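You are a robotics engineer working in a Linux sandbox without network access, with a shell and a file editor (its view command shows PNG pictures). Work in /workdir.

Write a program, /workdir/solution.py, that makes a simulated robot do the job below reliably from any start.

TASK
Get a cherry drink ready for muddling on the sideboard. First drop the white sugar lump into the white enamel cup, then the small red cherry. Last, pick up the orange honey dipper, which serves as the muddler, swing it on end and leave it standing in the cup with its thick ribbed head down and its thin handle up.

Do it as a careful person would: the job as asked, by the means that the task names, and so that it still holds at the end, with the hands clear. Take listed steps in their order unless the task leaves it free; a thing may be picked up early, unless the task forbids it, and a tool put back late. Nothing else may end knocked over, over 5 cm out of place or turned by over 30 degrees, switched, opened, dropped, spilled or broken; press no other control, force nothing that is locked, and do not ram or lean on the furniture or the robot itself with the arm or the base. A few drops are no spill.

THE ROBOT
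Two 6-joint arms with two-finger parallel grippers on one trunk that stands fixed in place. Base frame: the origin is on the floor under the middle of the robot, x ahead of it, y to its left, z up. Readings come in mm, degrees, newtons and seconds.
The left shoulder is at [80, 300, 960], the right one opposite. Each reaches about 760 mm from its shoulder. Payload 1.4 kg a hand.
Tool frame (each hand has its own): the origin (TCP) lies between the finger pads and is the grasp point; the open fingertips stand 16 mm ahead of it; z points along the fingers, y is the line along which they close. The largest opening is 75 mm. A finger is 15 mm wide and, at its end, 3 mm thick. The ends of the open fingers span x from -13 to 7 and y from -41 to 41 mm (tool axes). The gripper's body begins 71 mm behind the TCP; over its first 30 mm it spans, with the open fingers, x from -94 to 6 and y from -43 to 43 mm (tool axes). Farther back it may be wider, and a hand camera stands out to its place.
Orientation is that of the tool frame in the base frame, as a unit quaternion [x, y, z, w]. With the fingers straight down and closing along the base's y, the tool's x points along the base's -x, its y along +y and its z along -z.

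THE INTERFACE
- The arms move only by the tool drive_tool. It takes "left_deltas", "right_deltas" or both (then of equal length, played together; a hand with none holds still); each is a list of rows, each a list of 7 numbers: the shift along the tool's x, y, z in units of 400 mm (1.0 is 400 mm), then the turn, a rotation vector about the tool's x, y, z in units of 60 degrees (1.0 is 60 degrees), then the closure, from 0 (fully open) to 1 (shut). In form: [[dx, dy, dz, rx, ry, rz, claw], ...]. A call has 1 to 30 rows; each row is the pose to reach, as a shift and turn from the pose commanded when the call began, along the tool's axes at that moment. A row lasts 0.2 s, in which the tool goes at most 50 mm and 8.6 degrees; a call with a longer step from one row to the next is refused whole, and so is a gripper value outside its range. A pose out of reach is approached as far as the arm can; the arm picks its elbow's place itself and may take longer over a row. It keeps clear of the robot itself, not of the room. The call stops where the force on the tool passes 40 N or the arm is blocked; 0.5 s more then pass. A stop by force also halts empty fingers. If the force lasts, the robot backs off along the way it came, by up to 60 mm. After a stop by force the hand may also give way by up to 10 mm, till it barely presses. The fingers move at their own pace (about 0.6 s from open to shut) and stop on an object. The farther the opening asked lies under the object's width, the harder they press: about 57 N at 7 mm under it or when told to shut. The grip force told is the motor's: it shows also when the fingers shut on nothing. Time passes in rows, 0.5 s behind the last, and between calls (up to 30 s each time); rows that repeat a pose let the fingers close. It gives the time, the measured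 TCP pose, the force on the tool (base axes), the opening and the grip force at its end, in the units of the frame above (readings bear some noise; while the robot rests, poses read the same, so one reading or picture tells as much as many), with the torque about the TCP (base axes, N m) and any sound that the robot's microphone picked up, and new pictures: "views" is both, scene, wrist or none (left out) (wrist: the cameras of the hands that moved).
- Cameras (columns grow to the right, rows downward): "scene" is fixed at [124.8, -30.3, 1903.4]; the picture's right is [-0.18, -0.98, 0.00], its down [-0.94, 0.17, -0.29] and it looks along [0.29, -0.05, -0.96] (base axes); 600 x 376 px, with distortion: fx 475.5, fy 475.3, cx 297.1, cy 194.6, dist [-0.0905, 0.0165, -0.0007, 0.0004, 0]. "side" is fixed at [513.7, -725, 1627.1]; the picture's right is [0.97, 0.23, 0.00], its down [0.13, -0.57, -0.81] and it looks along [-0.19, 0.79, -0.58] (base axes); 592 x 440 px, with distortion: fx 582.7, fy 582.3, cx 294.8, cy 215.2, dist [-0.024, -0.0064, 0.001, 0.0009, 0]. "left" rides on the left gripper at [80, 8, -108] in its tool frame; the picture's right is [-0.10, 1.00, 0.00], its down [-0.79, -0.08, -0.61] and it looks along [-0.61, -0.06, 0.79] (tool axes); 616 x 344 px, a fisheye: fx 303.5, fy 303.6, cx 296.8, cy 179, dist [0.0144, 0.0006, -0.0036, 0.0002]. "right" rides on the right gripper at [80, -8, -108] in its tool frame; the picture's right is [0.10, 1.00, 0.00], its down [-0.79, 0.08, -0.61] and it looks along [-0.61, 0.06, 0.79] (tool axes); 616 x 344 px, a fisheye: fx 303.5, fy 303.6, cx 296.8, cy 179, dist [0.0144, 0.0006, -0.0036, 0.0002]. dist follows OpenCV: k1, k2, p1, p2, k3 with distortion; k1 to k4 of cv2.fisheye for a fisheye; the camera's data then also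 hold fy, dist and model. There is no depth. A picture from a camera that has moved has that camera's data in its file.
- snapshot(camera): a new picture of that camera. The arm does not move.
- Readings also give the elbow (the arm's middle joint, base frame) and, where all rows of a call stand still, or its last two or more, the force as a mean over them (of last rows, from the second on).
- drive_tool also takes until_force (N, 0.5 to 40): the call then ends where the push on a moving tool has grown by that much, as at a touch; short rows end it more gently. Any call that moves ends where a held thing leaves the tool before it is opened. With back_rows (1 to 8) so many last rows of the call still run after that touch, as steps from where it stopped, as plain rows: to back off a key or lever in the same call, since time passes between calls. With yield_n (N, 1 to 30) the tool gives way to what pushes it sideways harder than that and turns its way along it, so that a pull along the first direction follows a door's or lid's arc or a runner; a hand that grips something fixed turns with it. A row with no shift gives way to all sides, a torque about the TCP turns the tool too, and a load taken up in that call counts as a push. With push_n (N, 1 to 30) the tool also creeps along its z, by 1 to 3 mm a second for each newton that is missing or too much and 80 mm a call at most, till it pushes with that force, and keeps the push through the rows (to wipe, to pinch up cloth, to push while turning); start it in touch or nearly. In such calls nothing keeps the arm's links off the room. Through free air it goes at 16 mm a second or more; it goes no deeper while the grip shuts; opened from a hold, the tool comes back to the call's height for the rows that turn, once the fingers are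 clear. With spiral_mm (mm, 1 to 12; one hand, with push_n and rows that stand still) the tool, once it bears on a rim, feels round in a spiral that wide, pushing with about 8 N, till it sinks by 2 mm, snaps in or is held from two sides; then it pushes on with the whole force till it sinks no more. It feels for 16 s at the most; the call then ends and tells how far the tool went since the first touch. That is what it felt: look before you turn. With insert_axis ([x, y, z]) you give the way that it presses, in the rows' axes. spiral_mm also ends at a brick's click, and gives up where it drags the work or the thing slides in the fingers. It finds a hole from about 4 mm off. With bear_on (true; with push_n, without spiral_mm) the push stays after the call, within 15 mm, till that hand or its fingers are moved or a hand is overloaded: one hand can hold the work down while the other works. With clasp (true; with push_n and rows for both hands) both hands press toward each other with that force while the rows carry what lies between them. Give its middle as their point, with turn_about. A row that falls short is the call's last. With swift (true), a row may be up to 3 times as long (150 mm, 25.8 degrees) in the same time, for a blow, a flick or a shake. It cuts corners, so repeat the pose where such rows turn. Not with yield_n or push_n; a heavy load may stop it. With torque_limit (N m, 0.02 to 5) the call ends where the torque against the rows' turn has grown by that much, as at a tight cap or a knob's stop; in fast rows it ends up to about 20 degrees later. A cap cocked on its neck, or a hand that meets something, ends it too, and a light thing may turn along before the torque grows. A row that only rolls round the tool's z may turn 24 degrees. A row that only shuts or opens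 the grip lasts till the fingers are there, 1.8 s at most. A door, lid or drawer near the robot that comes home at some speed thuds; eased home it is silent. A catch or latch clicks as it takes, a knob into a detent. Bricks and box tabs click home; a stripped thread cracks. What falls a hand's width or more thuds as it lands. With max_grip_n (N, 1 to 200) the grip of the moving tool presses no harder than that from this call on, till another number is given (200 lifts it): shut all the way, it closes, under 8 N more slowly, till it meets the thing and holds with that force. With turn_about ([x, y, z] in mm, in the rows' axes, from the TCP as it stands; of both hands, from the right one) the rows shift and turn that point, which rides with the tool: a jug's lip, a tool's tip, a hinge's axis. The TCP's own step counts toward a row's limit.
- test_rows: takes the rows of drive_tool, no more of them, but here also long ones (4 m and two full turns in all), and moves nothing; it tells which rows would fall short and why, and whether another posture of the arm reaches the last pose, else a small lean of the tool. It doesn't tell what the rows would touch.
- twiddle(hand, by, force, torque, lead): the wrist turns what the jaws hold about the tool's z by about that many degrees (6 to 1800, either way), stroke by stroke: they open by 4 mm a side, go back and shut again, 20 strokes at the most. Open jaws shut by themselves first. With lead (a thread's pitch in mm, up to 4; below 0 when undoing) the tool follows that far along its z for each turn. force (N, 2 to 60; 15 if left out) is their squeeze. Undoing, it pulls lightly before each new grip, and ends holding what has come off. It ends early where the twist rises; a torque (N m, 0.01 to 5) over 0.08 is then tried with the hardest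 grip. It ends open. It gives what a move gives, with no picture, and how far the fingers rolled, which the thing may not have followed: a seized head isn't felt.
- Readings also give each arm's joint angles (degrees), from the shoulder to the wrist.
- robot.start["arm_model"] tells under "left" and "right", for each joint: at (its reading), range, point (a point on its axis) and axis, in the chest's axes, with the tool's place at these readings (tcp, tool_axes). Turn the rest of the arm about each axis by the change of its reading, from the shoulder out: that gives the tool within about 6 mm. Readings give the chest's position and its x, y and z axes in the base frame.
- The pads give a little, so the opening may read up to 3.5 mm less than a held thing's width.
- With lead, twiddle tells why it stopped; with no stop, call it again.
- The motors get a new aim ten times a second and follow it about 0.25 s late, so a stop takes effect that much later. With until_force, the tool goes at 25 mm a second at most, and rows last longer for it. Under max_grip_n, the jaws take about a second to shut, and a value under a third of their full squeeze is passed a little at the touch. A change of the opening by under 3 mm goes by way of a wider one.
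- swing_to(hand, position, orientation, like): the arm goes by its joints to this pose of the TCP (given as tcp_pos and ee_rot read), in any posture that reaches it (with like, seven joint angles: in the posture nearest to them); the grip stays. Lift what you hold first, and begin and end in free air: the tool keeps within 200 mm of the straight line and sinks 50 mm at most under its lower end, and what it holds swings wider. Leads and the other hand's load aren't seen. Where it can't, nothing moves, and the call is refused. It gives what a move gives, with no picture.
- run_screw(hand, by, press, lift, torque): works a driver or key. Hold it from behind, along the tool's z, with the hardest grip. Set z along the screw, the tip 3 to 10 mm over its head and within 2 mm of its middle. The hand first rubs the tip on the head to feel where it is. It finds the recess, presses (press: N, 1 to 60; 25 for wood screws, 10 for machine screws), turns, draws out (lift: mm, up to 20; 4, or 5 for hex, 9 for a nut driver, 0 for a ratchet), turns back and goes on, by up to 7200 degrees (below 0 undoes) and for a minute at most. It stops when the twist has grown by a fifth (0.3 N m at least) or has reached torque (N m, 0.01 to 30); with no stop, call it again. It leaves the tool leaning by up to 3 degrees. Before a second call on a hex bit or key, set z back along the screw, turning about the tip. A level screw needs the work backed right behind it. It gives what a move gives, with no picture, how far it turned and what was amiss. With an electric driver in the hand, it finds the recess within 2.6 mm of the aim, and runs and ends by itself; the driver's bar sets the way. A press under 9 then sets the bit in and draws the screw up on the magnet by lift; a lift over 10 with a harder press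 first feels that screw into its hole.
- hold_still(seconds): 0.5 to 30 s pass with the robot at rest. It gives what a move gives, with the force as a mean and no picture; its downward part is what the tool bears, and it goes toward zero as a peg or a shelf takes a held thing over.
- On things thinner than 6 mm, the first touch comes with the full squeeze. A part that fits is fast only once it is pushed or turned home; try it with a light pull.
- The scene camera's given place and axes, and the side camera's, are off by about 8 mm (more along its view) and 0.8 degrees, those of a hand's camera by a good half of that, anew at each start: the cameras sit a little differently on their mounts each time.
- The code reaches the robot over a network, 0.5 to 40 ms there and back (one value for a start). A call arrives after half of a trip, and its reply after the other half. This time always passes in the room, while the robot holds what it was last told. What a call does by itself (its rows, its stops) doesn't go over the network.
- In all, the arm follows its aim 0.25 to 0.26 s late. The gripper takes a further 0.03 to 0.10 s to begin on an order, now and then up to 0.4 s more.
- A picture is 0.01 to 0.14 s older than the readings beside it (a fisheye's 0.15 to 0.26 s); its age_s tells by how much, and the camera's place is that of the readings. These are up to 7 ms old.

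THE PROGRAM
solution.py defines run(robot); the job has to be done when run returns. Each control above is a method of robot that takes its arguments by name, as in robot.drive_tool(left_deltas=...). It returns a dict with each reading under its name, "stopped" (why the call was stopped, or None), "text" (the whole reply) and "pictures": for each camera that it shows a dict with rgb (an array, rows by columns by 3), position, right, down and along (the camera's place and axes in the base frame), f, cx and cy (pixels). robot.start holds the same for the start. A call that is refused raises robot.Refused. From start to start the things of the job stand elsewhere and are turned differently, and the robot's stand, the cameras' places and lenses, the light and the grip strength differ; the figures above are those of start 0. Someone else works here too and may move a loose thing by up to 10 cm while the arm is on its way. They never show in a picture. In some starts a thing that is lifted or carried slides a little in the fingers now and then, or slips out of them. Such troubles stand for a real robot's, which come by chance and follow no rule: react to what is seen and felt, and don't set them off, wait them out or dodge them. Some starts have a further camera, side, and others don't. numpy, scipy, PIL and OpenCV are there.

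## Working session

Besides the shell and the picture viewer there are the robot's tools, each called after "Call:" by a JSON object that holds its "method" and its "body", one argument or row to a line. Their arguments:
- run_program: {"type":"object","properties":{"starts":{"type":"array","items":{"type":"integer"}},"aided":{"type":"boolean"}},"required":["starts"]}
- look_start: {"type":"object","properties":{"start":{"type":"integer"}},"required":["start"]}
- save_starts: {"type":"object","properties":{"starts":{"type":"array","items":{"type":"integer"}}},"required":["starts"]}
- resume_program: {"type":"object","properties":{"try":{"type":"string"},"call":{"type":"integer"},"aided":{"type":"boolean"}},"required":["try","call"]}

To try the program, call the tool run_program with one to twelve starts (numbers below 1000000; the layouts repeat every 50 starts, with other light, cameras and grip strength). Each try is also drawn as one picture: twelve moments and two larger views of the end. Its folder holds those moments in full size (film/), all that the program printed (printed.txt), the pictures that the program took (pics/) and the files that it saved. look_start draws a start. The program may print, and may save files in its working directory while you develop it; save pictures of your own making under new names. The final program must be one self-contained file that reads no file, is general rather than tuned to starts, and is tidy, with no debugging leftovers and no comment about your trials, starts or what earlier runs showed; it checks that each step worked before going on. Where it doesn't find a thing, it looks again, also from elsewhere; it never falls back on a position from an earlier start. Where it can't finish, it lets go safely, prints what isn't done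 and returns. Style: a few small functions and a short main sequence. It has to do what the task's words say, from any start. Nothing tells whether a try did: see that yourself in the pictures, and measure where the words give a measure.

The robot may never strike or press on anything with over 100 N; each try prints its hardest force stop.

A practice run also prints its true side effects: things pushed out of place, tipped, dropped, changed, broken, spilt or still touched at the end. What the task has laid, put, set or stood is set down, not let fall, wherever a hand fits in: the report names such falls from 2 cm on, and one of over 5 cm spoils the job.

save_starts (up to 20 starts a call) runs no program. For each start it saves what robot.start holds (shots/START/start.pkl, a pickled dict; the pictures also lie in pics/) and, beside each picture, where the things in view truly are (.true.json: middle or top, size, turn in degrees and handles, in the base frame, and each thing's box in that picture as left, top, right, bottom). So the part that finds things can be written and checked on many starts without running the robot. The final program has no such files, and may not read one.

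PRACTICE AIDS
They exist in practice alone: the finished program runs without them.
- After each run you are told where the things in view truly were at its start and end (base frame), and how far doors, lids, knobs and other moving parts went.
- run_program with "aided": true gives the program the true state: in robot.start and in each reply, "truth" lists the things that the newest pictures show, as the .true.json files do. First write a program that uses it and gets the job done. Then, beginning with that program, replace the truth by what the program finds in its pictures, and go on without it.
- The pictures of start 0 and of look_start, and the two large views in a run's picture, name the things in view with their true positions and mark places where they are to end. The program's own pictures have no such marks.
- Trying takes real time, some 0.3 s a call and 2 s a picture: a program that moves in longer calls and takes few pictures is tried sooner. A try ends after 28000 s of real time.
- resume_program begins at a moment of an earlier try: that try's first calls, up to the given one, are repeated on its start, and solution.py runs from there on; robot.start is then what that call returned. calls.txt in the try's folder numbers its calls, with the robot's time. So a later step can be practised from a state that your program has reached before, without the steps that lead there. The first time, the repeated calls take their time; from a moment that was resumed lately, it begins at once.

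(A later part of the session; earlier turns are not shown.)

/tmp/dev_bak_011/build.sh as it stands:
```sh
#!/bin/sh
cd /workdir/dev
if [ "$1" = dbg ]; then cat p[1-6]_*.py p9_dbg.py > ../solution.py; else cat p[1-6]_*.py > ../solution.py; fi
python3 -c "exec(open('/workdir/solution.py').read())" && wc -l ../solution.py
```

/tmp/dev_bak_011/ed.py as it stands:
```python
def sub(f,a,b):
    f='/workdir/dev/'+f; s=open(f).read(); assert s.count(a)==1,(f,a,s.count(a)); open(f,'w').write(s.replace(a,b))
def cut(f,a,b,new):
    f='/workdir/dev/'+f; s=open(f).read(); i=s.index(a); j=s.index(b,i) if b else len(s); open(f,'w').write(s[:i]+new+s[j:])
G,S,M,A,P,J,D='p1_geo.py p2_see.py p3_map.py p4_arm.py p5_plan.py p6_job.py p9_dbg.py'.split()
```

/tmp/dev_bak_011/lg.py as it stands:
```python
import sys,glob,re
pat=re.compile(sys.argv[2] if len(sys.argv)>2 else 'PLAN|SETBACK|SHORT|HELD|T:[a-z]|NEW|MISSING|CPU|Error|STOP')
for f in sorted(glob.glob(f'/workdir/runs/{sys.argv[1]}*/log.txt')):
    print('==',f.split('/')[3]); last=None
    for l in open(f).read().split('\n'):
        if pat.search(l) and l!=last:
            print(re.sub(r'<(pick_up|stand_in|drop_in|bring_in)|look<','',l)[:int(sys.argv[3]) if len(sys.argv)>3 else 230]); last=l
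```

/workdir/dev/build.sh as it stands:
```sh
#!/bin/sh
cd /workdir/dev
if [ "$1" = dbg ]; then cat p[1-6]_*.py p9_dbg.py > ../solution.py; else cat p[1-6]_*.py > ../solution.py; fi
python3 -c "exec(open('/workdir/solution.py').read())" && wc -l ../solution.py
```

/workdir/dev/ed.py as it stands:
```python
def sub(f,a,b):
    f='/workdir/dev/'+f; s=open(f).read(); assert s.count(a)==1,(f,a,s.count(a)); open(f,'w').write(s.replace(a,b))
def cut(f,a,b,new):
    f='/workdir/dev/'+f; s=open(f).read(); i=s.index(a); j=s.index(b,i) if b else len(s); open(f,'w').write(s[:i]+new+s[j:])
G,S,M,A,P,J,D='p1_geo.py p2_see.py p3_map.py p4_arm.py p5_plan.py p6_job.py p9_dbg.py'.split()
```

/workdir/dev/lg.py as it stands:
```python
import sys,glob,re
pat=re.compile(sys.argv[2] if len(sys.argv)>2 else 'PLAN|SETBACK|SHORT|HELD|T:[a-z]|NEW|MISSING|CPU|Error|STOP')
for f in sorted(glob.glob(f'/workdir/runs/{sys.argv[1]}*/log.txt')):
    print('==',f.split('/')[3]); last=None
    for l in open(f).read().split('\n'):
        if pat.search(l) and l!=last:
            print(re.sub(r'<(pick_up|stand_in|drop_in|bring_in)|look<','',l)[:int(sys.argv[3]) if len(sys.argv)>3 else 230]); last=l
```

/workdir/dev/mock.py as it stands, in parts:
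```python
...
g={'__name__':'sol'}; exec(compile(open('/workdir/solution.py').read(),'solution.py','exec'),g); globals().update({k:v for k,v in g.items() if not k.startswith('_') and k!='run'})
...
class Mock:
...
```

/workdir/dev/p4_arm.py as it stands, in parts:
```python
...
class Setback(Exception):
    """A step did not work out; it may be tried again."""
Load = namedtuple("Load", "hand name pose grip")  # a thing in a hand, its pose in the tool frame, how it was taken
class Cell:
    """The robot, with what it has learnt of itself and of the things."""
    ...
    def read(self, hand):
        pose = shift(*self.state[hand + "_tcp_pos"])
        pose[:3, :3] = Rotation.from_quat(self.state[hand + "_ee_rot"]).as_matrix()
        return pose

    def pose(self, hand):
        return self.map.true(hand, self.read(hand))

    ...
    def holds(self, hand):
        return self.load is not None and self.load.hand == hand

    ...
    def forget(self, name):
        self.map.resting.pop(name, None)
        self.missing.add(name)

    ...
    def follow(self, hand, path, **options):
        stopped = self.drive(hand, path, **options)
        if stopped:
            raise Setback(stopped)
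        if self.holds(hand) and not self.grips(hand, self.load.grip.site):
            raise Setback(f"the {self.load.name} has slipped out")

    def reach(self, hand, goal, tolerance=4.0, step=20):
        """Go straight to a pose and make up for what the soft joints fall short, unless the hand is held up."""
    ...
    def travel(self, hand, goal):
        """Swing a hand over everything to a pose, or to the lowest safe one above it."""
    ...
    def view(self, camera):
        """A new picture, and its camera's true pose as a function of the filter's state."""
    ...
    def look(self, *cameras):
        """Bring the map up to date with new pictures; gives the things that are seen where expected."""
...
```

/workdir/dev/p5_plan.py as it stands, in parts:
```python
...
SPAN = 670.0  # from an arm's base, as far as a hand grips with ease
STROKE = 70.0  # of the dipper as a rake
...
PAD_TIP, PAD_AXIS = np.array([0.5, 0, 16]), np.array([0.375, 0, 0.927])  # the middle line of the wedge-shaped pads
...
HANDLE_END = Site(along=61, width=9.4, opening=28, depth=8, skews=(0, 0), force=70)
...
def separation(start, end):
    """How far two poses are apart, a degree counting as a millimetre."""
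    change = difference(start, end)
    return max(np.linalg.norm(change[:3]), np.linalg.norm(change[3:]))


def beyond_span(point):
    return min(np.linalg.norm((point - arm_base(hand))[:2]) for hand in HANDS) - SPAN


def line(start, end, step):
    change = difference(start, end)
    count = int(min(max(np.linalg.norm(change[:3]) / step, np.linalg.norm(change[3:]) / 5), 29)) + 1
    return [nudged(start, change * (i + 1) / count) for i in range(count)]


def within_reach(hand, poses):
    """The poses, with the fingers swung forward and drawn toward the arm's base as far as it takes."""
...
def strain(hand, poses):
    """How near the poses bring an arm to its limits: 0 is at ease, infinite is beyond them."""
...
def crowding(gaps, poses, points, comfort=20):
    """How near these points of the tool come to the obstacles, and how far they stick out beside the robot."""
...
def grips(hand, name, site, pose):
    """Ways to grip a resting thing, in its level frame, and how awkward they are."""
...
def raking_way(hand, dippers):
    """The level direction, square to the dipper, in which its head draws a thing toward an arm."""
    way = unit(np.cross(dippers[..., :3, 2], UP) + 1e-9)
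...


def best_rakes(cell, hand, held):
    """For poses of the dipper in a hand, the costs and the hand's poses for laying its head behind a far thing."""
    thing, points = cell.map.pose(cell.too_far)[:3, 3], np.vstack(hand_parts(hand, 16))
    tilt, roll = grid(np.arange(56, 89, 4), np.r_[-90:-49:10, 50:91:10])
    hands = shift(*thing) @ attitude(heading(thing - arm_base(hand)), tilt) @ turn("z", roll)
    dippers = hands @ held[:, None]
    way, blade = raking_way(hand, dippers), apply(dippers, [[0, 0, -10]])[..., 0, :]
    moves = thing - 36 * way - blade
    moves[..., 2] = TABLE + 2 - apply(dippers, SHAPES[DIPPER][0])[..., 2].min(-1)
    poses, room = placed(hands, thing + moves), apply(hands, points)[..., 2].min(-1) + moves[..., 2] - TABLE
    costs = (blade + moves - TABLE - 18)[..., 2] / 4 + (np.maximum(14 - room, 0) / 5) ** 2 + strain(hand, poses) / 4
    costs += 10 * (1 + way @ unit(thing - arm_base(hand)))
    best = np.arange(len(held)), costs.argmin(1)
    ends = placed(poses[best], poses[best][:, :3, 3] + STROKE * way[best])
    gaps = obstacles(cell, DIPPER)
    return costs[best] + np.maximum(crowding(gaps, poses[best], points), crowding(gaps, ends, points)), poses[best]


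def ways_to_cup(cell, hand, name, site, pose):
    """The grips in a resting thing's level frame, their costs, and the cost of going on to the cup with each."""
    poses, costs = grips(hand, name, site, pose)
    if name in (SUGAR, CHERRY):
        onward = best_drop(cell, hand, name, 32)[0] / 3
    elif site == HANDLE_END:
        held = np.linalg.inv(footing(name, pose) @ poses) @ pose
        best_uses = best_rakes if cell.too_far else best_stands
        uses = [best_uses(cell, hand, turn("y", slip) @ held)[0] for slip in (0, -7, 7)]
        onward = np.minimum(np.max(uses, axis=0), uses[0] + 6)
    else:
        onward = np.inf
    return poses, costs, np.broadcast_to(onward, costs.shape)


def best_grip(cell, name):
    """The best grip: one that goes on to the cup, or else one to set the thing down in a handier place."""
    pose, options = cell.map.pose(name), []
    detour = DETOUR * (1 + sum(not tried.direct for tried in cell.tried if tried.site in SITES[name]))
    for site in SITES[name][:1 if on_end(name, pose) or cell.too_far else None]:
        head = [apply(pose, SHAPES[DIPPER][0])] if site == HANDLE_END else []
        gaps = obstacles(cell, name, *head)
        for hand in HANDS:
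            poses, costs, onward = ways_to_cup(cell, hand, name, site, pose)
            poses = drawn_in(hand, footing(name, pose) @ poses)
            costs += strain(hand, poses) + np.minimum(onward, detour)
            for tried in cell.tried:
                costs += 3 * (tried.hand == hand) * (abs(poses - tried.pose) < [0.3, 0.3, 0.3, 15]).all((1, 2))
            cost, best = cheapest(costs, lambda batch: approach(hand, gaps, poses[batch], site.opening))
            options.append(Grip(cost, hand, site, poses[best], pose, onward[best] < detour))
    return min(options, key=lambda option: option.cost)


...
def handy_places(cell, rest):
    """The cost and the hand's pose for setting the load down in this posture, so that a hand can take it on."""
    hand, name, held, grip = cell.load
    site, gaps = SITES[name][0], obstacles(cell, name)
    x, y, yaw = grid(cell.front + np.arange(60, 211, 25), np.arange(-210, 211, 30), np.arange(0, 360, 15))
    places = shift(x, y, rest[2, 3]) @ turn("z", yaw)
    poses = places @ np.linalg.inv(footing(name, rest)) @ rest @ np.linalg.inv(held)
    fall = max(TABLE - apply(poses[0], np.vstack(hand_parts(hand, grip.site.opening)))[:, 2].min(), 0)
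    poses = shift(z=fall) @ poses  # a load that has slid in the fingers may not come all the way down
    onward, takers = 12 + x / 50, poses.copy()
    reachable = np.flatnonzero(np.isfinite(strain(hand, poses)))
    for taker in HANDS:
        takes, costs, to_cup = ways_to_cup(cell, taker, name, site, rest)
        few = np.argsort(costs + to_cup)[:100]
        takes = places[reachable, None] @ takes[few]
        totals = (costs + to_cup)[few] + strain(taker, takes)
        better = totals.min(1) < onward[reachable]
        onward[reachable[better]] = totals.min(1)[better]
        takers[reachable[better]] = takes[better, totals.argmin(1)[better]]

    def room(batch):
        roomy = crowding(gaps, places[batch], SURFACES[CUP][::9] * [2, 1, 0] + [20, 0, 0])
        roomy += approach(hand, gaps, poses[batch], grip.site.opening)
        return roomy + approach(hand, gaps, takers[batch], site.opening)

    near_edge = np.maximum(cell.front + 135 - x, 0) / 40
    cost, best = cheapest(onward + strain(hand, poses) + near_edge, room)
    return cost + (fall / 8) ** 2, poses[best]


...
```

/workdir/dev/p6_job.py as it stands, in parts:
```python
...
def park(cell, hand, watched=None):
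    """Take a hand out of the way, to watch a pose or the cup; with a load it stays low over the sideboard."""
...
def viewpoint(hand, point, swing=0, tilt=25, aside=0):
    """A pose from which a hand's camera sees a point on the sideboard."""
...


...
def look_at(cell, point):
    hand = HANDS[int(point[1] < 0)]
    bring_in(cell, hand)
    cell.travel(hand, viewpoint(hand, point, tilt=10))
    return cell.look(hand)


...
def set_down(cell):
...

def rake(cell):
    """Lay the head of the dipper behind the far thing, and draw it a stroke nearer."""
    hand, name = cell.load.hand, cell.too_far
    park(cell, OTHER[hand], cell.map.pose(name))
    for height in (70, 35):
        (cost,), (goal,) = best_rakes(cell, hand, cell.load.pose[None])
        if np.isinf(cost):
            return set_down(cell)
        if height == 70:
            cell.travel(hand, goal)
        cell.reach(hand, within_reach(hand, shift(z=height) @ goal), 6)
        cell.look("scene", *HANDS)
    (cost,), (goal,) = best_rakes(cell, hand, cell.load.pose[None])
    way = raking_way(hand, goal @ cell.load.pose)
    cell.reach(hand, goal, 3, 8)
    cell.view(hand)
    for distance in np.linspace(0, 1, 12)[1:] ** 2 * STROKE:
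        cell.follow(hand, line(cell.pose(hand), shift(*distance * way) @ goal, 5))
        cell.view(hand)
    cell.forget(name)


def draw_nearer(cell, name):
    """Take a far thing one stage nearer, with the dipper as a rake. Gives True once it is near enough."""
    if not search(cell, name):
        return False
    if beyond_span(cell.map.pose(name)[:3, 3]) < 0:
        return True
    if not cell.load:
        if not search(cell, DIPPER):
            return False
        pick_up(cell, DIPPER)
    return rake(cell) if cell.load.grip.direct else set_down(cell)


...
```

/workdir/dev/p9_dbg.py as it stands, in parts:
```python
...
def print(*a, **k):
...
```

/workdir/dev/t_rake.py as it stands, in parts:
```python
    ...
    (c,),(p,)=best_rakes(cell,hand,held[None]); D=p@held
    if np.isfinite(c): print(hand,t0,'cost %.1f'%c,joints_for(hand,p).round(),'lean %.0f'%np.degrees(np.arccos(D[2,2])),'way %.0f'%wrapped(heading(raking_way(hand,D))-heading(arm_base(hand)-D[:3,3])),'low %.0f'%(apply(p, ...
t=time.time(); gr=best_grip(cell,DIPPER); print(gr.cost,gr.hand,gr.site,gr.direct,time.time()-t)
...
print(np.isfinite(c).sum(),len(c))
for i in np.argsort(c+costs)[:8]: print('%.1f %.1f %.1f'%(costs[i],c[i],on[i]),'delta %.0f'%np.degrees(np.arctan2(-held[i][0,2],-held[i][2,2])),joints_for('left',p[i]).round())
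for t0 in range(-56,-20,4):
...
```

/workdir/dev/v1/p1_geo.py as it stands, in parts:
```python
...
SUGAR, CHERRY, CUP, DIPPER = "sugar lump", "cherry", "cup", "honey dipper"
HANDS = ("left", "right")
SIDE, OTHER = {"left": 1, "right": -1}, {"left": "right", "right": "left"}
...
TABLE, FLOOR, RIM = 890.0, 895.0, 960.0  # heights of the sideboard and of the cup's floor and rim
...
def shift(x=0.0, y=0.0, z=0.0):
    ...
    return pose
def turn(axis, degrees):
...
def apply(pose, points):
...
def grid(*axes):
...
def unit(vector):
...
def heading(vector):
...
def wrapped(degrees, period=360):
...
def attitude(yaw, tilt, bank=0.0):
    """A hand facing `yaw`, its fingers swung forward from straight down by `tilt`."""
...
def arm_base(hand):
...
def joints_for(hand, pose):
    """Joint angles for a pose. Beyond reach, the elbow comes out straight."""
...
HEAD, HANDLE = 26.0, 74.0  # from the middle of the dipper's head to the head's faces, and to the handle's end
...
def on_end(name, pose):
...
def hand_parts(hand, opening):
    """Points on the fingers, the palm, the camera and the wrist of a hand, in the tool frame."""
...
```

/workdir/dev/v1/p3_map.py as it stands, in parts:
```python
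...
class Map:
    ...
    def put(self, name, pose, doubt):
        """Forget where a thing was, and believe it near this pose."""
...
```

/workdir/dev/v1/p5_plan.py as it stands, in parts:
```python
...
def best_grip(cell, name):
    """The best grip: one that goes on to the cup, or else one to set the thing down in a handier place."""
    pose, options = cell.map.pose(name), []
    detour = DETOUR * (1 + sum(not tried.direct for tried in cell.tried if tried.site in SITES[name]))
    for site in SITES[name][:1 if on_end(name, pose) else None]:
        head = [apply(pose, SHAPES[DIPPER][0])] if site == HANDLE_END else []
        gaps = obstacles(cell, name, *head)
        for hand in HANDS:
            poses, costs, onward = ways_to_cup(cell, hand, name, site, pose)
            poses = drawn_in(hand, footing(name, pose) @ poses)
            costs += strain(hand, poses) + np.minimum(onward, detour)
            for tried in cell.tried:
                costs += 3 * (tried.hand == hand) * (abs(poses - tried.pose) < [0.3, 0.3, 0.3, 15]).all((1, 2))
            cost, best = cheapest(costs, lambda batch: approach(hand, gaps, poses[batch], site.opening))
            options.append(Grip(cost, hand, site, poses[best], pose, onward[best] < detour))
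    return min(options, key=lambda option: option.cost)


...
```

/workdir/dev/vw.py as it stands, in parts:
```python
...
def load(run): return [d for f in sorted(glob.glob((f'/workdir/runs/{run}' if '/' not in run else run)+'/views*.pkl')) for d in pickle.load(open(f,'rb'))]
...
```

```bash
cd /workdir && sh dev/build.sh && python3 - <<'E'
import sys,time; sys.path.insert(0,'/workdir/dev')
from mock import *
m=Mock(0); cell=Cell(m); cell.front=510
cell.map.put(CUP,shift(539,-72),1); cell.map.put(CHERRY,shift(804,71),1); cell.map.put(DIPPER,shift(571,-186)@turn('z',-39)@turn('y',90)@shift(z=-24),1)
cell.too_far=CHERRY
gr=best_grip(cell,DIPPER); H=np.linalg.inv(gr.pose)@gr.thing
print(joints_for('right',gr.pose).round(),'delta %.0f'%np.degrees(np.arctan2(-H[0,2],-H[2,2])))
cell.load=Load(gr.hand,DIPPER,H,gr); del cell.map.resting[DIPPER]
for rest in (gr.thing,shift(z=TABLE+HEAD)):
    c,p=handy_places(cell,rest); print(c,(p@H)[:3,2:].round(2).T,joints_for('right',p).round())
    for t in HANDS:
        takes,costs,on=ways_to_cup(cell,t,DIPPER,HANDLE_END,rest); print(t,np.sort(costs+on)[[0,50,99]])
for y in range(-210,211,30):
    P=shift(570,y,TABLE+HEAD)@turn('z',np.arange(0,360,15))@np.linalg.inv(H); print(y,strain('right',P).min().round(1),end='; ')
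E
```

```text
1468 ../solution.py
[10. 50. 37. 70. 12. 49.] delta 114
25.632730870189125 [[ 5.000e-01 -8.700e-01  0.000e+00]
 [ 5.700e+02 -2.100e+02  9.062e+02]] [ 6. 51. 34. 76. 18. 65.]
left [ 5.61762301  9.67878714 34.39606869]
right [inf inf inf]
74.49414234351738 [[  0.     0.     1.  ]
 [620.   150.   978.55]] [ 43.  63.  52. -50.  17.  -8.]
left [12.39638879 13.06836717 20.21574564]
right [inf inf inf]
-210 inf; -180 inf; -150 inf; -120 inf; -90 inf; -60 inf; -30 inf; 0 inf; 30 inf; 60 inf; 90 inf; 120 5.1; 150 0.9; 180 0.6; 210 0.2; 
```

Call:
{"method": "save_starts", "body": {
  "starts": [41,44]
}}

```text
shots/41: start.pkl, pics/000_scene.true.json, pics/000_right.true.json, pics/000_left.true.json, pics/000_side.true.json
shots/44: start.pkl, pics/000_scene.true.json, pics/000_right.true.json, pics/000_left.true.json, pics/000_side.true.json
```

```bash
cd /workdir && sh dev/build.sh dbg && python3 - <<'E'
import sys,time,os; sys.path.insert(0,'/workdir/dev')
from mock import *
m=Mock(41); m.P[CHERRY][:2,3]=(660,100)
os.makedirs('runs/m41',exist_ok=True); os.chdir('runs/m41')
g['run'](m); print(m.inside,m.notes)
E
grep PLAN runs/m41/log.txt
```

```text
1550 ../solution.py
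['sugar lump', 'cherry', 'honey dipper'] ['sug in r10 z955', 'che in r11 z965', 'set z903 t-0', 'hon in r14 z895 t0']
PLAN sugar lump left direct 0 22 cost 2.7 tilt 48 bank 0 (-6 57 33 44 15 14)
PLAN sugar lump left direct 0 22 cost 2.8 tilt 48 bank 0 (-6 58 31 45 15 14)
PLAN cherry left direct 0 22 cost 2.6 tilt 48 bank 0 (-16 53 42 38 10 9)
PLAN cherry left direct 0 22 cost 2.6 tilt 48 bank 0 (-16 53 42 38 10 9)
PLAN honey dipper right relay 0 31 cost 8.3 tilt 12 bank 10 (12 47 39 78 3 52)
PLAN honey dipper right relay 0 31 cost 8.3 tilt 12 bank 10 (12 47 39 78 3 52)
PLAN honey dipper right direct 61 9.4 cost 11.0 tilt -8 bank 10 (-1 48 42 83 -10 74)
PLAN honey dipper right direct 61 9.4 cost 11.0 tilt -8 bank 10 (-1 48 42 83 -10 74)
```

```bash
cd /workdir && python3 - <<'E'
import sys
sys.path.insert(0,'/workdir/dev')
from ed import *
sub(P,'''SITES[name][:1 if on_end(name, pose) or cell.too_far else None]''','''SITES[name][:1 if on_end(name, pose) else None]''')
sub(P,'''best_rakes if cell.too_far else best_stands''','''best_rakes if cell.too_far and on_end(name, pose) else best_stands''')
sub(P,'''    tilt, roll = grid(np.arange(56, 89, 4), np.r_[-90:-49:10, 50:91:10])
    hands = shift(*thing) @ attitude(heading(thing - arm_base(hand)), tilt) @ turn("z", roll)
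''','''    yaw, tilt, roll = grid(np.arange(-30, 31, 15), np.arange(60, 89, 4), np.r_[-80:-49:10, 50:81:10])
    hands = shift(*thing) @ attitude(heading(thing - arm_base(hand)) + yaw, tilt) @ turn("z", roll)
''')
sub(P,'''    return costs[best] + np.maximum(crowding(gaps, poses[best], points), crowding(gaps, ends, points)), poses[best]
''','''    return costs[best] / 4 + np.maximum(crowding(gaps, poses[best], points), crowding(gaps, ends, points)), poses[best]
''')
sub(P,'''    return cost + (fall / 8) ** 2, poses[best]
''','''    return cost + (fall / 8) ** 2 - 25 * bool(cell.too_far and on_end(name, rest)), poses[best]
''')
sub(J,'''    return rake(cell) if cell.load.grip.direct else set_down(cell)''','''    return rake(cell) if on_end(DIPPER, cell.load.grip.thing) else set_down(cell)''')
E
sh dev/build.sh dbg && python3 - <<'E'
import sys,time,os; sys.path.insert(0,'/workdir/dev')
from mock import *
m=Mock(41)
os.makedirs('runs/m41',exist_ok=True); os.chdir('runs/m41')
r0=g['rake']; n=[0]
def rk(cell):
    o=r0(cell); n[0]+=1; m.P[CHERRY][:2,3]-=(45,10); return o
g['rake']=rk
g['run'](m); print(m.inside,m.notes,n)
E
grep -E 'PLAN|SETB|CPU' runs/m41/log.txt | uniq | head -40
```

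```text
1550 ../solution.py
Not done: the cherry is not in the cup.
['sugar lump'] ['sug in r10 z955', 'set z903 t0', 'set z914 t90', 'HIT table', 'HIT che', 'set z913 t88'] [1]
PLAN sugar lump left direct 0 22 cost 2.5 tilt 48 bank 0 (-6 56 35 43 15 14)
PLAN sugar lump left direct 0 22 cost 2.7 tilt 48 bank 0 (-6 58 31 45 15 14)
PLAN honey dipper right relay 0 31 cost 8.3 tilt 12 bank 10 (12 47 40 78 3 52)
PLAN honey dipper right relay 0 31 cost 8.3 tilt 12 bank 10 (12 48 37 79 3 52)
PLAN honey dipper right direct 61 9.4 cost 6.8 tilt -12 bank 20 (-3 33 70 62 -18 72)
PLAN honey dipper left direct 61 9.4 cost 1.3 tilt 68 bank 0 (-20 42 60 10 9 4)
CPU 29
```

```bash
cd /workdir && python3 - <<'E'
import sys
sys.path.insert(0,'/workdir/dev')
from ed import *
sub(P,'''    costs += 10 * (1 + way @ unit(thing - arm_base(hand)))
''','''    costs += (wrapped(heading(way) - heading(arm_base(hand) - thing)) / 14) ** 2
''')
E
awk '/tilt 68/{f=1} f' runs/m41/log.txt | grep -E 'rake|MISS|draw|search|look_at' | cut -c1-210 | head -50
```

```text
#197 t84 rise<pick_up<draw_nearer l n5 at (659 58 1073) err (0.0 -0.0 0.0 0.0 0.0 0.0) lead (-0 -0 0) el38 low 99.0 F (0 0 0) w 9.4 0  
#199 t85 travel<park<rake r n3 at (302 -234 1082) err (-0.0 -0.0 0.0 -0.0 0.0 -0.0) lead (-0 -0 0) el107 low 177.2 F (0 0 0) w 75.0 0  
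#201 t88 travel<rake<rk l n15 at (755 15 1030) err (-0.0 -0.0 -0.0 -0.0 -0.0 0.0) lead (-0 -0 0) el24 low 97.8 F (0 0 0) w 9.4 0  
#202 t88 reach<rake<rk l n2 at (756 14 1008) err (-0.0 -0.0 -0.0 0.0 0.0 -0.0) lead (0 -0 0) el25 low 75.1 F (0 0 0) w 9.4 0  
#203 view54 scene look<rake<rk T:
#205 view55 left look<rake<rk T:
#207 view56 right look<rake<rk T: | HELD was ang 22.0 grip(-3 -0 -3) foot(289 117 980) | HELD fit ang 23.0 grip(-2 -0 -5) foot(289 117 980) side(-1.0 0.0) | Scup e0.1 s1.00 | Rcup e0.3 s1.00 | Rche e3.2 s0.86
#208 t88 reach<rake<rk l n2 at (760 12 974) err (0.0 0.0 -0.0 0.0 -0.0 0.0) lead (-0 -0 0) el23 low 38.2 F (0 0 0) w 9.4 0  
#209 view57 scene look<rake<rk T:
#211 view58 left look<rake<rk T:
#213 view59 right look<rake<rk T: | HELD was ang 23.0 grip(-2 -0 -5) foot(291 115 943) | HELD fit ang 25.0 grip(0 -0 -7) foot(292 115 943) side(-1.0 0.0) | Scup e0.2 s1.00 | Rcup e0.4 s1.00 | Rche e2.4 s0.86
#214 t94 reach<rake<rk l n30 at (801 150 928) err (0.0 -0.0 0.0 -0.0 -0.0 0.0) lead (-0 -0 0) el25 low -1.0 F (0 0 0) w 9.4 0  
#216 view60 left rake<rk<draw_nearer T:
#217 t95 rake<rk<draw_nearer l n1 at (800 150 928) err (0.0 0.0 0.0 0.0 -0.0 0.0) lead (-0 -0 0) el26 low -1.0 F (0 0 0) w 9.4 0  
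#219 view61 left rake<rk<draw_nearer T:
#220 t95 rake<rk<draw_nearer l n1 at (799 149 928) err (0.0 -0.0 -0.0 -0.0 -0.0 0.0) lead (-0 -0 0) el27 low -1.0 F (0 0 0) w 9.4 0  
#222 view62 left rake<rk<draw_nearer T:
#223 t95 rake<rk<draw_nearer l n1 at (797 147 928) err (-0.0 -0.0 0.0 0.0 0.0 -0.0) lead (-0 -0 0) el28 low -1.0 F (0 0 0) w 9.4 0  
#225 view63 left rake<rk<draw_nearer T:
#226 t95 rake<rk<draw_nearer l n1 at (793 145 928) err (0.0 -0.0 0.0 -0.0 0.0 -0.0) lead (-0 -0 0) el31 low -1.0 F (0 0 0) w 9.4 0  
#228 view64 left rake<rk<draw_nearer T:
#229 t96 rake<rk<draw_nearer l n2 at (789 141 928) err (-0.0 0.0 0.0 -0.0 -0.0 0.0) lead (0 -0 0) el33 low -1.0 F (0 0 0) w 9.4 0  
#231 view65 left rake<rk<draw_nearer T:
#232 t96 rake<rk<draw_nearer l n2 at (784 138 928) err (0.0 -0.0 0.0 0.0 -0.0 0.0) lead (0 -0 0) el36 low -1.0 F (0 0 0) w 9.4 0  
#234 view66 left rake<rk<draw_nearer T:
#235 t96 rake<rk<draw_nearer l n2 at (778 133 928) err (0.0 -0.0 0.0 -0.0 0.0 0.0) lead (0 -0 0) el39 low -1.0 F (0 0 0) w 9.4 0  
#237 view67 left rake<rk<draw_nearer T:
#238 t97 rake<rk<draw_nearer l n2 at (771 128 928) err (0.0 -0.0 0.0 0.0 -0.0 -0.0) lead (-0 -0 0) el43 low -1.0 F (0 0 0) w 9.4 0  
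#240 view68 left rake<rk<draw_nearer T:
#241 t97 rake<rk<draw_nearer l n2 at (763 123 928) err (-0.0 -0.0 -0.0 -0.0 0.0 0.0) lead (-0 -0 0) el46 low -1.0 F (0 0 0) w 9.4 0  
#243 view69 left rake<rk<draw_nearer T:
#244 t98 rake<rk<draw_nearer l n3 at (754 116 928) err (0.0 0.0 0.0 0.0 0.0 -0.0) lead (-0 0 0) el50 low -1.0 F (0 0 0) w 9.4 0  
#246 view70 left rake<rk<draw_nearer T:
#247 t98 rake<rk<draw_nearer l n3 at (744 109 928) err (0.0 -0.0 -0.0 -0.0 0.0 0.0) lead (-0 0 0) el53 low -1.0 F (0 0 0) w 9.4 0  
#249 view71 left rake<rk<draw_nearer T:
#253 t104 travel<park<search l n23 at (538 249 1067) err (0.0 0.0 -0.0 0.0 -0.0 -0.0) lead (-0 0 0) el27 low 94.0 F (0 0 0) w 9.4 0  
#255 t105 travel<park<search r n3 at (287 -239 1071) err (0.0 0.0 0.0 -0.0 0.0 -0.0) lead (-0 -0 0) el105 low 165.4 F (0 0 0) w 75.0 0  
#256 view72 scene look<search<draw_nearer T:
#258 view73 left look<search<draw_nearer T:
#260 view74 right look<search<draw_nearer T: | HELD was ang 25.0 grip(0 -0 -7) foot(-42 352 999) | HELD fit ang 24.0 grip(-3 -0 -6) foot(-40 351 1001) side(-1.0 0.0) | Scup e0.2 s1.00 | Sche e-1.0 s1.00 NEW(760
#262 t106 travel<look_at<is_found l n6 at (621 109 1067) err (-0.0 -0.0 -0.0 -0.0 0.0 0.0) lead (-0 0 0) el22 low 94.0 F (0 0 0) w 9.4 0  
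#264 view75 left look<look_at<is_found T:
#266 t107 travel<look_at<search l n6 at (510 213 1066) err (0.0 -0.0 -0.0 0.0 -0.0 0.0) lead (-0 0 0) el27 low 94.5 F (0 0 0) w 9.4 0  
#268 view76 left look<look_at<search T: | Lcup e0.2 s1.00 | Lche e-1.0 s1.00 NEW(757 61)
#270 t108 travel<look_at<is_found l n6 at (621 108 1067) err (-0.0 0.0 0.0 0.0 0.0 -0.0) lead (-0 0 0) el22 low 94.0 F (0 0 0) w 9.4 0  
#272 view77 left look<look_at<is_found T:
#274 t109 travel<look_at<search l n5 at (649 234 1067) err (-0.0 -0.0 0.0 0.0 -0.0 -0.0) lead (-0 0 0) el22 low 94.0 F (0 0 0) w 9.4 0  
#276 view78 left look<look_at<search T: | Lche e-1.0 s1.00 NEW(758 62)
#278 t110 travel<look_at<is_found l n5 at (621 108 1067) err (0.0 0.0 -0.0 -0.0 0.0 -0.0) lead (-0 0 0) el22 low 94.0 F (0 0 0) w 9.4 0  
#280 view79 left look<look_at<is_found T:
```

```bash
cd /workdir && python3 - <<'E'
import sys,re
sys.path.insert(0,'/workdir/dev')
from ed import *
f=J if J.startswith('/') else '/workdir/dev/'+J
s=open(f).read()
a=s.index('def rake(cell):'); b=s.index('def draw_nearer(')
s=s[:a]+'''def rake(cell):
    """Lay the head of the dipper behind the far thing, and draw it a stroke nearer."""
    (hand, _, held, _), name, thing = cell.load, cell.too_far, cell.map.pose(cell.too_far)
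    (cost,), (goal,) = best_rakes(cell, hand, held[None])
    if np.isinf(cost):
        return set_down(cell)
    park(cell, OTHER[hand], thing)
    cell.travel(hand, goal)
    cell.reach(hand, within_reach(hand, shift(z=35) @ goal), 6)
    cell.look("scene", *HANDS)
    moved = (cell.map.pose(name) - thing)[:3, 3]
    if name in cell.missing or np.linalg.norm(moved) > 15 or separation(held, cell.load.pose) > 15:
        raise Setback(f"the honey dipper is not over the {name}")
    goal, way = shift(*moved) @ goal, raking_way(hand, goal @ held)
    cell.reach(hand, goal, 3, 8)
    cell.view(hand)
    for distance in np.linspace(0, 1, 12)[1:] ** 2 * STROKE:
        cell.follow(hand, line(cell.pose(hand), shift(*distance * way) @ goal, 5))
        cell.view(hand)
    cell.forget(name)


'''+s[b:]
open(f,'w').write(s)
sub(J,'''    cell.travel(hand, viewpoint(hand, point, tilt=10))
''','''    cell.travel(hand, viewpoint(hand, point, tilt=10, aside=65 * SIDE[hand] * cell.holds(hand)))
''')
E
sh dev/build.sh dbg && cat > dev/t_rake2.py <<'E'
import sys,time,os; sys.path.insert(0,'/workdir/dev')
from mock import *
m=Mock(41)
os.makedirs('runs/m41',exist_ok=True); os.chdir('runs/m41')
r0=g['rake']; n=[0]
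def rk(cell):
    o=r0(cell); n[0]+=1; m.P[CHERRY][:2,3]-=(45,10); return o
g['rake']=rk
g['run'](m); print(m.inside,m.notes,n)
E
python3 dev/t_rake2.py; grep -E 'PLAN|SETB|CPU' runs/m41/log.txt | uniq | head -40
```

```text
1550 ../solution.py
Trying again: the cherry is not where it was.
Not done: the cherry is not in the cup.
['sugar lump'] ['sug in r10 z955', 'set z903 t0', 'set z914 t90', 'HIT che', 'set z913 t88', 'set z913 t90'] [4]
PLAN sugar lump left direct 0 22 cost 2.5 tilt 48 bank 0 (-6 56 35 43 15 14)
PLAN sugar lump left direct 0 22 cost 2.7 tilt 48 bank 0 (-6 58 31 45 15 14)
PLAN honey dipper right relay 0 31 cost 8.3 tilt 12 bank 10 (12 47 40 78 3 52)
PLAN honey dipper right relay 0 31 cost 8.3 tilt 12 bank 10 (12 48 37 79 3 52)
PLAN honey dipper right direct 61 9.4 cost 6.8 tilt -12 bank 20 (-3 33 70 62 -18 72)
PLAN honey dipper left direct 61 9.4 cost 3.3 tilt 64 bank 0 (-26 50 42 24 4 2)
PLAN honey dipper left direct 61 9.4 cost 0.3 tilt 76 bank 0 (-18 31 84 -8 -37 -11)
PLAN cherry left direct 0 22 cost 15.9 tilt 54 bank 8 (-29 66 20 46 -28 -12)
SETBACK the cherry is not where it was
CPU 40
```

```bash
cd /workdir && python3 - <<'E'
import sys,time; sys.path.insert(0,'/workdir/dev')
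from mock import *
m=Mock(0); cell=Cell(m); cell.front=510
cell.map.put(CUP,shift(539,-72),1); 
cell.too_far=CHERRY; hand='left'
for xy in ((804,71),(770,80),(740,85)):
  cell.map.put(CHERRY,shift(*xy),1); print(xy,beyond_span(np.array([*xy,0]))+SPAN)
  for t0 in range(40,85,4):
    gp=shift(z=61)@shift(6)@attitude(0,t0)@shift(*-PAD_TIP)@shift(*PAD_AXIS*8); held=np.linalg.inv(gp)
    (c,),(p,)=best_rakes(cell,hand,held[None]); D=p@held
    if np.isfinite(c): print(hand,t0,'cost %.1f'%c,joints_for(hand,p).round(),'lean %.0f'%np.degrees(np.arccos(D[2,2])),'way %.0f'%wrapped(heading(raking_way(hand,D))-heading(arm_base(hand)-D[:3,3])),'low %.0f'%(apply(p,np.vstack(hand_parts(hand,9)))[:,2].min()-TABLE))
p,c=grips('left',DIPPER,HANDLE_END,shift(600,100,916))
for i in range(14): print(np.linalg.inv(p[i])[:3,3].round(),apply(np.linalg.inv(p[i]),[[0,0,61]]).round(),c[i].round(1))
E
```

```text
(804, 71) 778.4452453448476
left 40 cost 3.5 [ -6.  76.  19.   9.  11. -77.] lean 73 way 46 low 17
left 44 cost 3.3 [ -6.  78.  17.   6.  11. -68.] lean 69 way 43 low 16
left 48 cost 3.6 [-28.  79.  18.  -1. -11.  69.] lean 71 way -40 low 9
left 52 cost 3.5 [-10.  70.  27.  11.  -8. -82.] lean 71 way 48 low 25
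left 56 cost 3.0 [-10.  73.  21.  14.  -7. -82.] lean 72 way 44 low 24
left 60 cost 2.6 [-10.  74.  25.   6.  -8. -82.] lean 75 way 40 low 14
left 64 cost 2.4 [-10.  76.  20.   4.  -8. -71.] lean 68 way 37 low 17
left 68 cost 2.1 [-24.  78.  21.  -3.   8.  71.] lean 69 way -34 low 11
left 72 cost 2.8 [-24.  81.  19.  -8.   8.  70.] lean 70 way -31 low 4
left 76 cost 2.7 [-15.  77.  19.   6. -27. -75.] lean 68 way 39 low 16
left 80 cost 2.5 [-20.  78.  20.  -1.  27.  73.] lean 69 way -36 low 11
left 84 cost 3.1 [-20.  81.  18.  -7.  28.  71.] lean 70 way -34 low 5
(770, 80) 743.3034373659252
left 44 cost 2.6 [ -6.  67.  28.  17.  11. -76.] lean 68 way 40 low 36
left 48 cost 2.2 [ -6.  70.  23.  20.  11. -76.] lean 68 way 36 low 35
left 52 cost 1.9 [ -5.  70.  28.  11.  11. -76.] lean 71 way 33 low 25
left 56 cost 1.6 [ -5.  72.  23.  13.  11. -76.] lean 72 way 29 low 24
left 60 cost 1.3 [ -5.  73.  26.   5.  11. -77.] lean 75 way 26 low 14
left 64 cost 1.1 [ -6.  76.  20.   8.  11. -77.] lean 75 way 22 low 14
left 68 cost 2.1 [-28.  76.  25.  -4. -11.  69.] lean 69 way -20 low 11
left 72 cost 1.4 [-28.  79.  18.  -1. -11.  69.] lean 69 way -16 low 11
left 76 cost 1.1 [-10.  70.  29.   9.  -7. -82.] lean 76 way 24 low 17
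left 80 cost 0.9 [-10.  73.  24.  11.  -7. -82.] lean 78 way 20 low 15
left 84 cost 0.7 [-24.  73.  27.   0.   8.  71.] lean 69 way -16 low 16
(740, 85) 713.1795005466716
left 40 cost 3.7 [ -2.  70.  27.  14.  29. -70.] lean 70 way 31 low 27
left 44 cost 3.5 [ -1.  71.  30.   6.  30. -72.] lean 73 way 27 low 17
left 48 cost 3.1 [ -2.  73.  25.   8.  30. -72.] lean 73 way 23 low 16
left 52 cost 2.8 [ -2.  73.  25.   3.  30. -64.] lean 68 way 20 low 17
left 64 cost 0.9 [ -6.  66.  31.  15.  11. -75.] lean 72 way 20 low 29
left 68 cost 0.7 [ -6.  67.  35.   7.  11. -76.] lean 74 way 17 low 20
left 72 cost 0.5 [ -6.  69.  31.   8.  11. -76.] lean 75 way 13 low 19
left 76 cost 0.4 [ -6.  71.  27.  10.  11. -76.] lean 76 way 9 low 17
left 80 cost 0.3 [ -6.  73.  23.  12.  11. -77.] lean 78 way 6 low 15
left 84 cost 4.2 [-28.  72.  28.  -0. -10.  68.] lean 69 way -2 low 16
[39.  0. 46.] [[-0.  0. -1.]] 0.6
[42.  0. 43.] [[-0.  0. -1.]] 0.5
[45.  0. 39.] [[-1.  0. -1.]] 0.4
[47.  0. 36.] [[-1.  0. -2.]] 0.3
[49.  0. 32.] [[-1.  0. -2.]] 0.2
[51.  0. 28.] [[-2.  0. -2.]] 0.1
[53.  0. 24.] [[-2.  0. -2.]] 0.1
[54.  0. 20.] [[-3.  0. -3.]] 0.0
[55.  0. 16.] [[-3.  0. -3.]] 0.0
[56.  0. 12.] [[-3.  0. -3.]] 0.0
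[59.  0. 14.] [[-1.  0.  4.]] 3.0
[39. -0. 46.] [[-0. -0. -1.]] 0.6
[42.  0. 43.] [[-0. -0. -1.]] 0.5
[45.  0. 39.] [[-1.  0. -1.]] 0.4
```

Call:
{"method": "resume_program", "body": {
  "try": "033_start41",
  "call": 83,
  "aided": true
}}

```text
start 41: the program ran to its end; ended at 889 s after 871 calls; force stops 0; side effects: none; picture: runs/035_start41/film.png
truly, at the start (base frame, mm): sugar lump middle [697.0, 198.0, 896.0], turned 67.0 degrees; enamel cup middle [539.0, -72.0, 925.0], turned -76.0 degrees; cherry middle [804.0, 71.0, 900.0], turned -78.0 degrees; honey dipper middle [571.0, -186.0, 906.0], turned -39.0 degrees; boiled potato middle [586.0, -390.0, 913.0], turned 72.0 degrees; boiled potato dish middle [646.0, -390.0, 902.0], turned -90.0 degrees; boiled potato middle [646.0, -390.0, 913.0], turned 99.0 degrees; right sideboard drawer middle [638.0, -370.0, 774.0], slid to 0.0 (shut 0.0, open 256.0); left sideboard drawer middle [638.0, 170.0, 774.0], slid to 0.0 (shut 0.0, open 256.0); boiled potato middle [706.0, -390.0, 913.0], turned 81.0 degrees; ricer saucer middle [663.0, -540.0, 910.0], turned -90.0 degrees; potato ricer middle [679.0, -540.0, 983.0], turned -90.0 degrees
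truly, at the end (base frame, mm): sugar lump middle [548.0, -78.0, 900.0], turned 47.0 degrees; enamel cup middle [539.0, -72.0, 925.0], turned -76.0 degrees; cherry middle [804.0, 71.0, 900.0], turned -78.0 degrees; honey dipper middle [598.0, -205.0, 906.0], turned 29.0 degrees; boiled potato middle [586.0, -390.0, 913.0], turned 72.0 degrees; boiled potato middle [646.0, -390.0, 913.0], turned 99.0 degrees; boiled potato dish middle [646.0, -390.0, 902.0], turned -90.0 degrees
truly, parts that move: right sideboard drawer slides from 0 (shut) to 256 (open) mm: 0 at the start, 0 to 0 on the way, 0 at the end; left sideboard drawer slides from 0 (shut) to 256 (open) mm: 0 at the start, 0 to 0 on the way, 0 at the end; nutmeg drawer slides from 0 (shut) to 98 (open) mm: 0 at the start, 0 to 0 on the way, 0 at the end; bay leaf drawer slides from 0 (shut) to 98 (open) mm: 0 at the start, 0 to 0 on the way, 0 at the end; potato ricer lever turns from 0 (shut) to 98 (open) degrees: 98 at the start, 98 to 98 on the way, 98 at the end; star anise drawer slides from 0 (shut) to 98 (open) mm: 0 at the start, 0 to 0 on the way, 0 at the end; cinnamon drawer slides from 0 (shut) to 98 (open) mm: 0 at the start, 0 to 0 on the way, 0 at the end; vanilla drawer slides from 0 (shut) to 98 (open) mm: 0 at the start, 0 to 0 on the way, 0 at the end
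Trying again: the honey dipper is not where it was.
Not done: the cherry is not in the cup.
```

```bash
cd /workdir && python3 dev/lg.py 035 'PLAN|SETB|CPU|FRONT|T:[a-z].*hon\(.* 90[0-9] 0 ' 200 | uniq | head -50
```

```text
== 035_start41
#4 view0 left calibrate<get_ready T:sug(548 -78 900 0 894) cup(539 -72 925 0 890) che(804 71 900 14 886) hon(571 -186 906 0 890)
FRONT 322.0
FRONT 498.0
FRONT 326.0
PLAN honey dipper right relay 0 31 cost 8.3 tilt 12 bank 10 (12 49 37 79 3 52)
FRONT 498.0
PLAN honey dipper right relay 0 31 cost 8.4 tilt 16 bank 10 (13 47 40 76 7 52)
PLAN honey dipper right relay 0 31 cost 16.2 tilt 20 bank 10 (12 43 47 68 1 30)
SETBACK the honey dipper is not where it was
PLAN honey dipper right relay 0 31 cost 24.1 tilt 28 bank 5 (6 43 50 60 6 22)
PLAN honey dipper right relay 0 31 cost 32.1 tilt 28 bank 0 (12 44 47 62 9 18)
PLAN honey dipper right relay 0 31 cost 40.1 tilt 28 bank 0 (9 44 48 60 -3 -6)
PLAN honey dipper right relay 0 31 cost 48.7 tilt 52 bank 0 (9 26 89 13 -5 -4)
PLAN honey dipper right relay 0 31 cost 56.2 tilt 36 bank 0 (12 49 41 53 -1 -1)
PLAN honey dipper right relay 0 31 cost 64.2 tilt 36 bank 0 (8 48 43 53 -4 -6)
PLAN honey dipper right relay 0 31 cost 73.3 tilt 36 bank 0 (11 49 41 55 10 13)
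PLAN honey dipper right relay -14 31 cost 81.2 tilt 32 bank 0 (9 46 45 56 -1 -2)
PLAN honey dipper right relay 0 31 cost 89.0 tilt 52 bank -5 (7 30 82 17 -12 -16)
PLAN honey dipper right relay 0 31 cost 96.4 tilt 40 bank -5 (12 48 44 49 -13 -24)
PLAN honey dipper right relay 0 31 cost 104.6 tilt 32 bank -10 (10 50 38 59 -3 -23)
PLAN honey dipper right relay 0 31 cost 112.3 tilt 28 bank -5 (9 50 37 65 -5 -20)
PLAN honey dipper right relay 0 31 cost 120.4 tilt 28 bank -5 (9 43 49 62 -11 -31)
PLAN honey dipper right relay 61 9.4 cost 129.5 tilt 32 bank -15 (15 55 31 60 7 -17)
PLAN honey dipper right relay 61 9.4 cost 136.7 tilt 28 bank -15 (14 50 39 61 -10 -46)
PLAN honey dipper right relay 0 31 cost 145.4 tilt 12 bank -15 (12 48 39 74 -3 -61)
PLAN honey dipper right relay 0 31 cost 152.3 tilt 12 bank -10 (13 47 39 79 -5 -57)
PLAN honey dipper right relay 0 31 cost 160.1 tilt 24 bank -5 (10 41 51 65 -10 -34)
CPU 70
```

```bash
cd /workdir && grep FRONT runs/035_start41/log.txt | tr '\n' ' '; grep -E 'PLAN|hon\(|lower<' runs/035_start41/log.txt | grep -E 'PLAN|follow|lower|view' | grep -E 'PLAN|lower|search' | uniq | cut -c1-170 | head -24; grep -h FRONT runs/03[012]*/log.txt | sort | uniq -c | sort -k3 -n | awk '{printf "%s:%s ",$3,$1}'
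```

```text
FRONT 322.0 FRONT 498.0 FRONT 326.0 FRONT 498.0 FRONT 498.0 FRONT 498.0 PLAN honey dipper right relay 0 31 cost 8.3 tilt 12 bank 10 (12 49 37 79 3 52)
PLAN honey dipper right relay 0 31 cost 8.4 tilt 16 bank 10 (13 47 40 76 7 52)
#106 t183 lower<set_down<draw_nearer r n5 at (553 -180 912) err (-0.1 0.2 0.2 0.1 0.4 0.0) lead (0 2 -6) el38 low -2.8 F (6 0 4) w 27.5 39.5  
#107 t184 relax<lower<set_down r n1 at (553 -181 912) err (0.4 0.8 -3.9 0.1 -0.1 -0.1) lead (-0 1 -2) el38 low -2.6 F (4 1 3) w 27.5 38.7  
#114 view30 scene look<search<draw_nearer T:hon(574 -190 906 0 890)
PLAN honey dipper right relay 0 31 cost 16.2 tilt 20 bank 10 (12 43 47 68 1 30)
PLAN honey dipper right relay 0 31 cost 24.1 tilt 28 bank 5 (6 43 50 60 6 22)
#164 t239 lower<set_down<draw_nearer r n4 at (578 -209 915) err (1.2 0.1 6.4 0.3 -0.5 -0.1) lead (0 -1 -6) el50 low 3.5 F (0 -0 2) w 27.0 38.9  
#165 t239 relax<lower<set_down r n1 at (578 -209 915) err (-0.1 -0.4 -4.7 -0.2 0.3 -0.0) lead (1 -1 -2) el50 low 3.2 F (2 1 1) w 27.0 39.6  
#172 view47 scene look<search<draw_nearer T:hon(599 -210 906 0 890)
PLAN honey dipper right relay 0 31 cost 32.1 tilt 28 bank 0 (12 44 47 62 9 18)
#205 t277 lower<set_down<draw_nearer r n5 at (579 -212 907) err (2.0 0.0 1.0 0.2 -0.4 -0.0) lead (-0 -0 -8) el50 low -2.0 F (7 1 5) w 27.1 39.1  
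#206 t278 relax<lower<set_down r n1 at (579 -212 907) err (-0.1 -0.8 -5.1 -0.2 0.5 -0.1) lead (-0 0 -3) el49 low -1.7 F (6 1 3) w 27.1 39.3  
#211 view58 scene look<search<draw_nearer T:hon(599 -207 906 0 890)
PLAN honey dipper right relay 0 31 cost 40.1 tilt 28 bank 0 (9 44 48 60 -3 -6)
#243 t311 lower<set_down<draw_nearer r n5 at (579 -210 908) err (1.2 1.4 2.4 0.2 -0.6 0.0) lead (-0 0 -4) el50 low -0.6 F (7 1 2) w 27.3 39.4  
#244 t312 relax<lower<set_down r n1 at (578 -211 908) err (-0.4 -0.4 -4.1 -0.4 0.6 -0.2) lead (0 1 -0) el51 low -1.5 F (-3 -1 -0) w 27.3 39.8  
#249 view69 scene look<search<draw_nearer T:hon(599 -207 906 0 890)
PLAN honey dipper right relay 0 31 cost 48.7 tilt 52 bank 0 (9 26 89 13 -5 -4)
#284 t348 lower<set_down<draw_nearer r n5 at (625 -181 905) err (-1.9 0.4 1.4 0.0 -0.3 0.0) lead (-0 -1 -7) el73 low -1.4 F (-5 -1 3) w 27.1 36.4  
#285 t349 relax<lower<set_down r n1 at (624 -181 905) err (-0.1 -0.3 -4.8 0.1 0.3 -0.1) lead (0 -0 -2) el73 low -1.2 F (4 -0 1) w 27.1 36.8  
#290 view80 scene look<search<draw_nearer T:hon(647 -178 906 0 890)
PLAN honey dipper right relay 0 31 cost 56.2 tilt 36 bank 0 (12 49 41 53 -1 -1)
#327 t388 lower<set_down<draw_nearer r n5 at (628 -212 908) err (1.0 0.0 2.2 0.1 -0.6 0.0) lead (-0 1 -2) el45 low -0.8 F (9 1 2) w 27.5 39.1  
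282.0:3 286.0:4 290.0:6 294.0:6 298.0:5 302.0:3 306.0:2 310.0:1 314.0:3 326.0:2 330.0:5 334.0:6 338.0:15 342.0:9 346.0:20 350.0:12 354.0:6 358.0:3 362.0:3 374.0:1 378.0:3 382.0:4 386.0:11 390.0:8 394.0:14 398.0:14 402.0:10 406.0:5 410.0:5 434.0:1 438.0:1 442.0:6 446.0:4 
```

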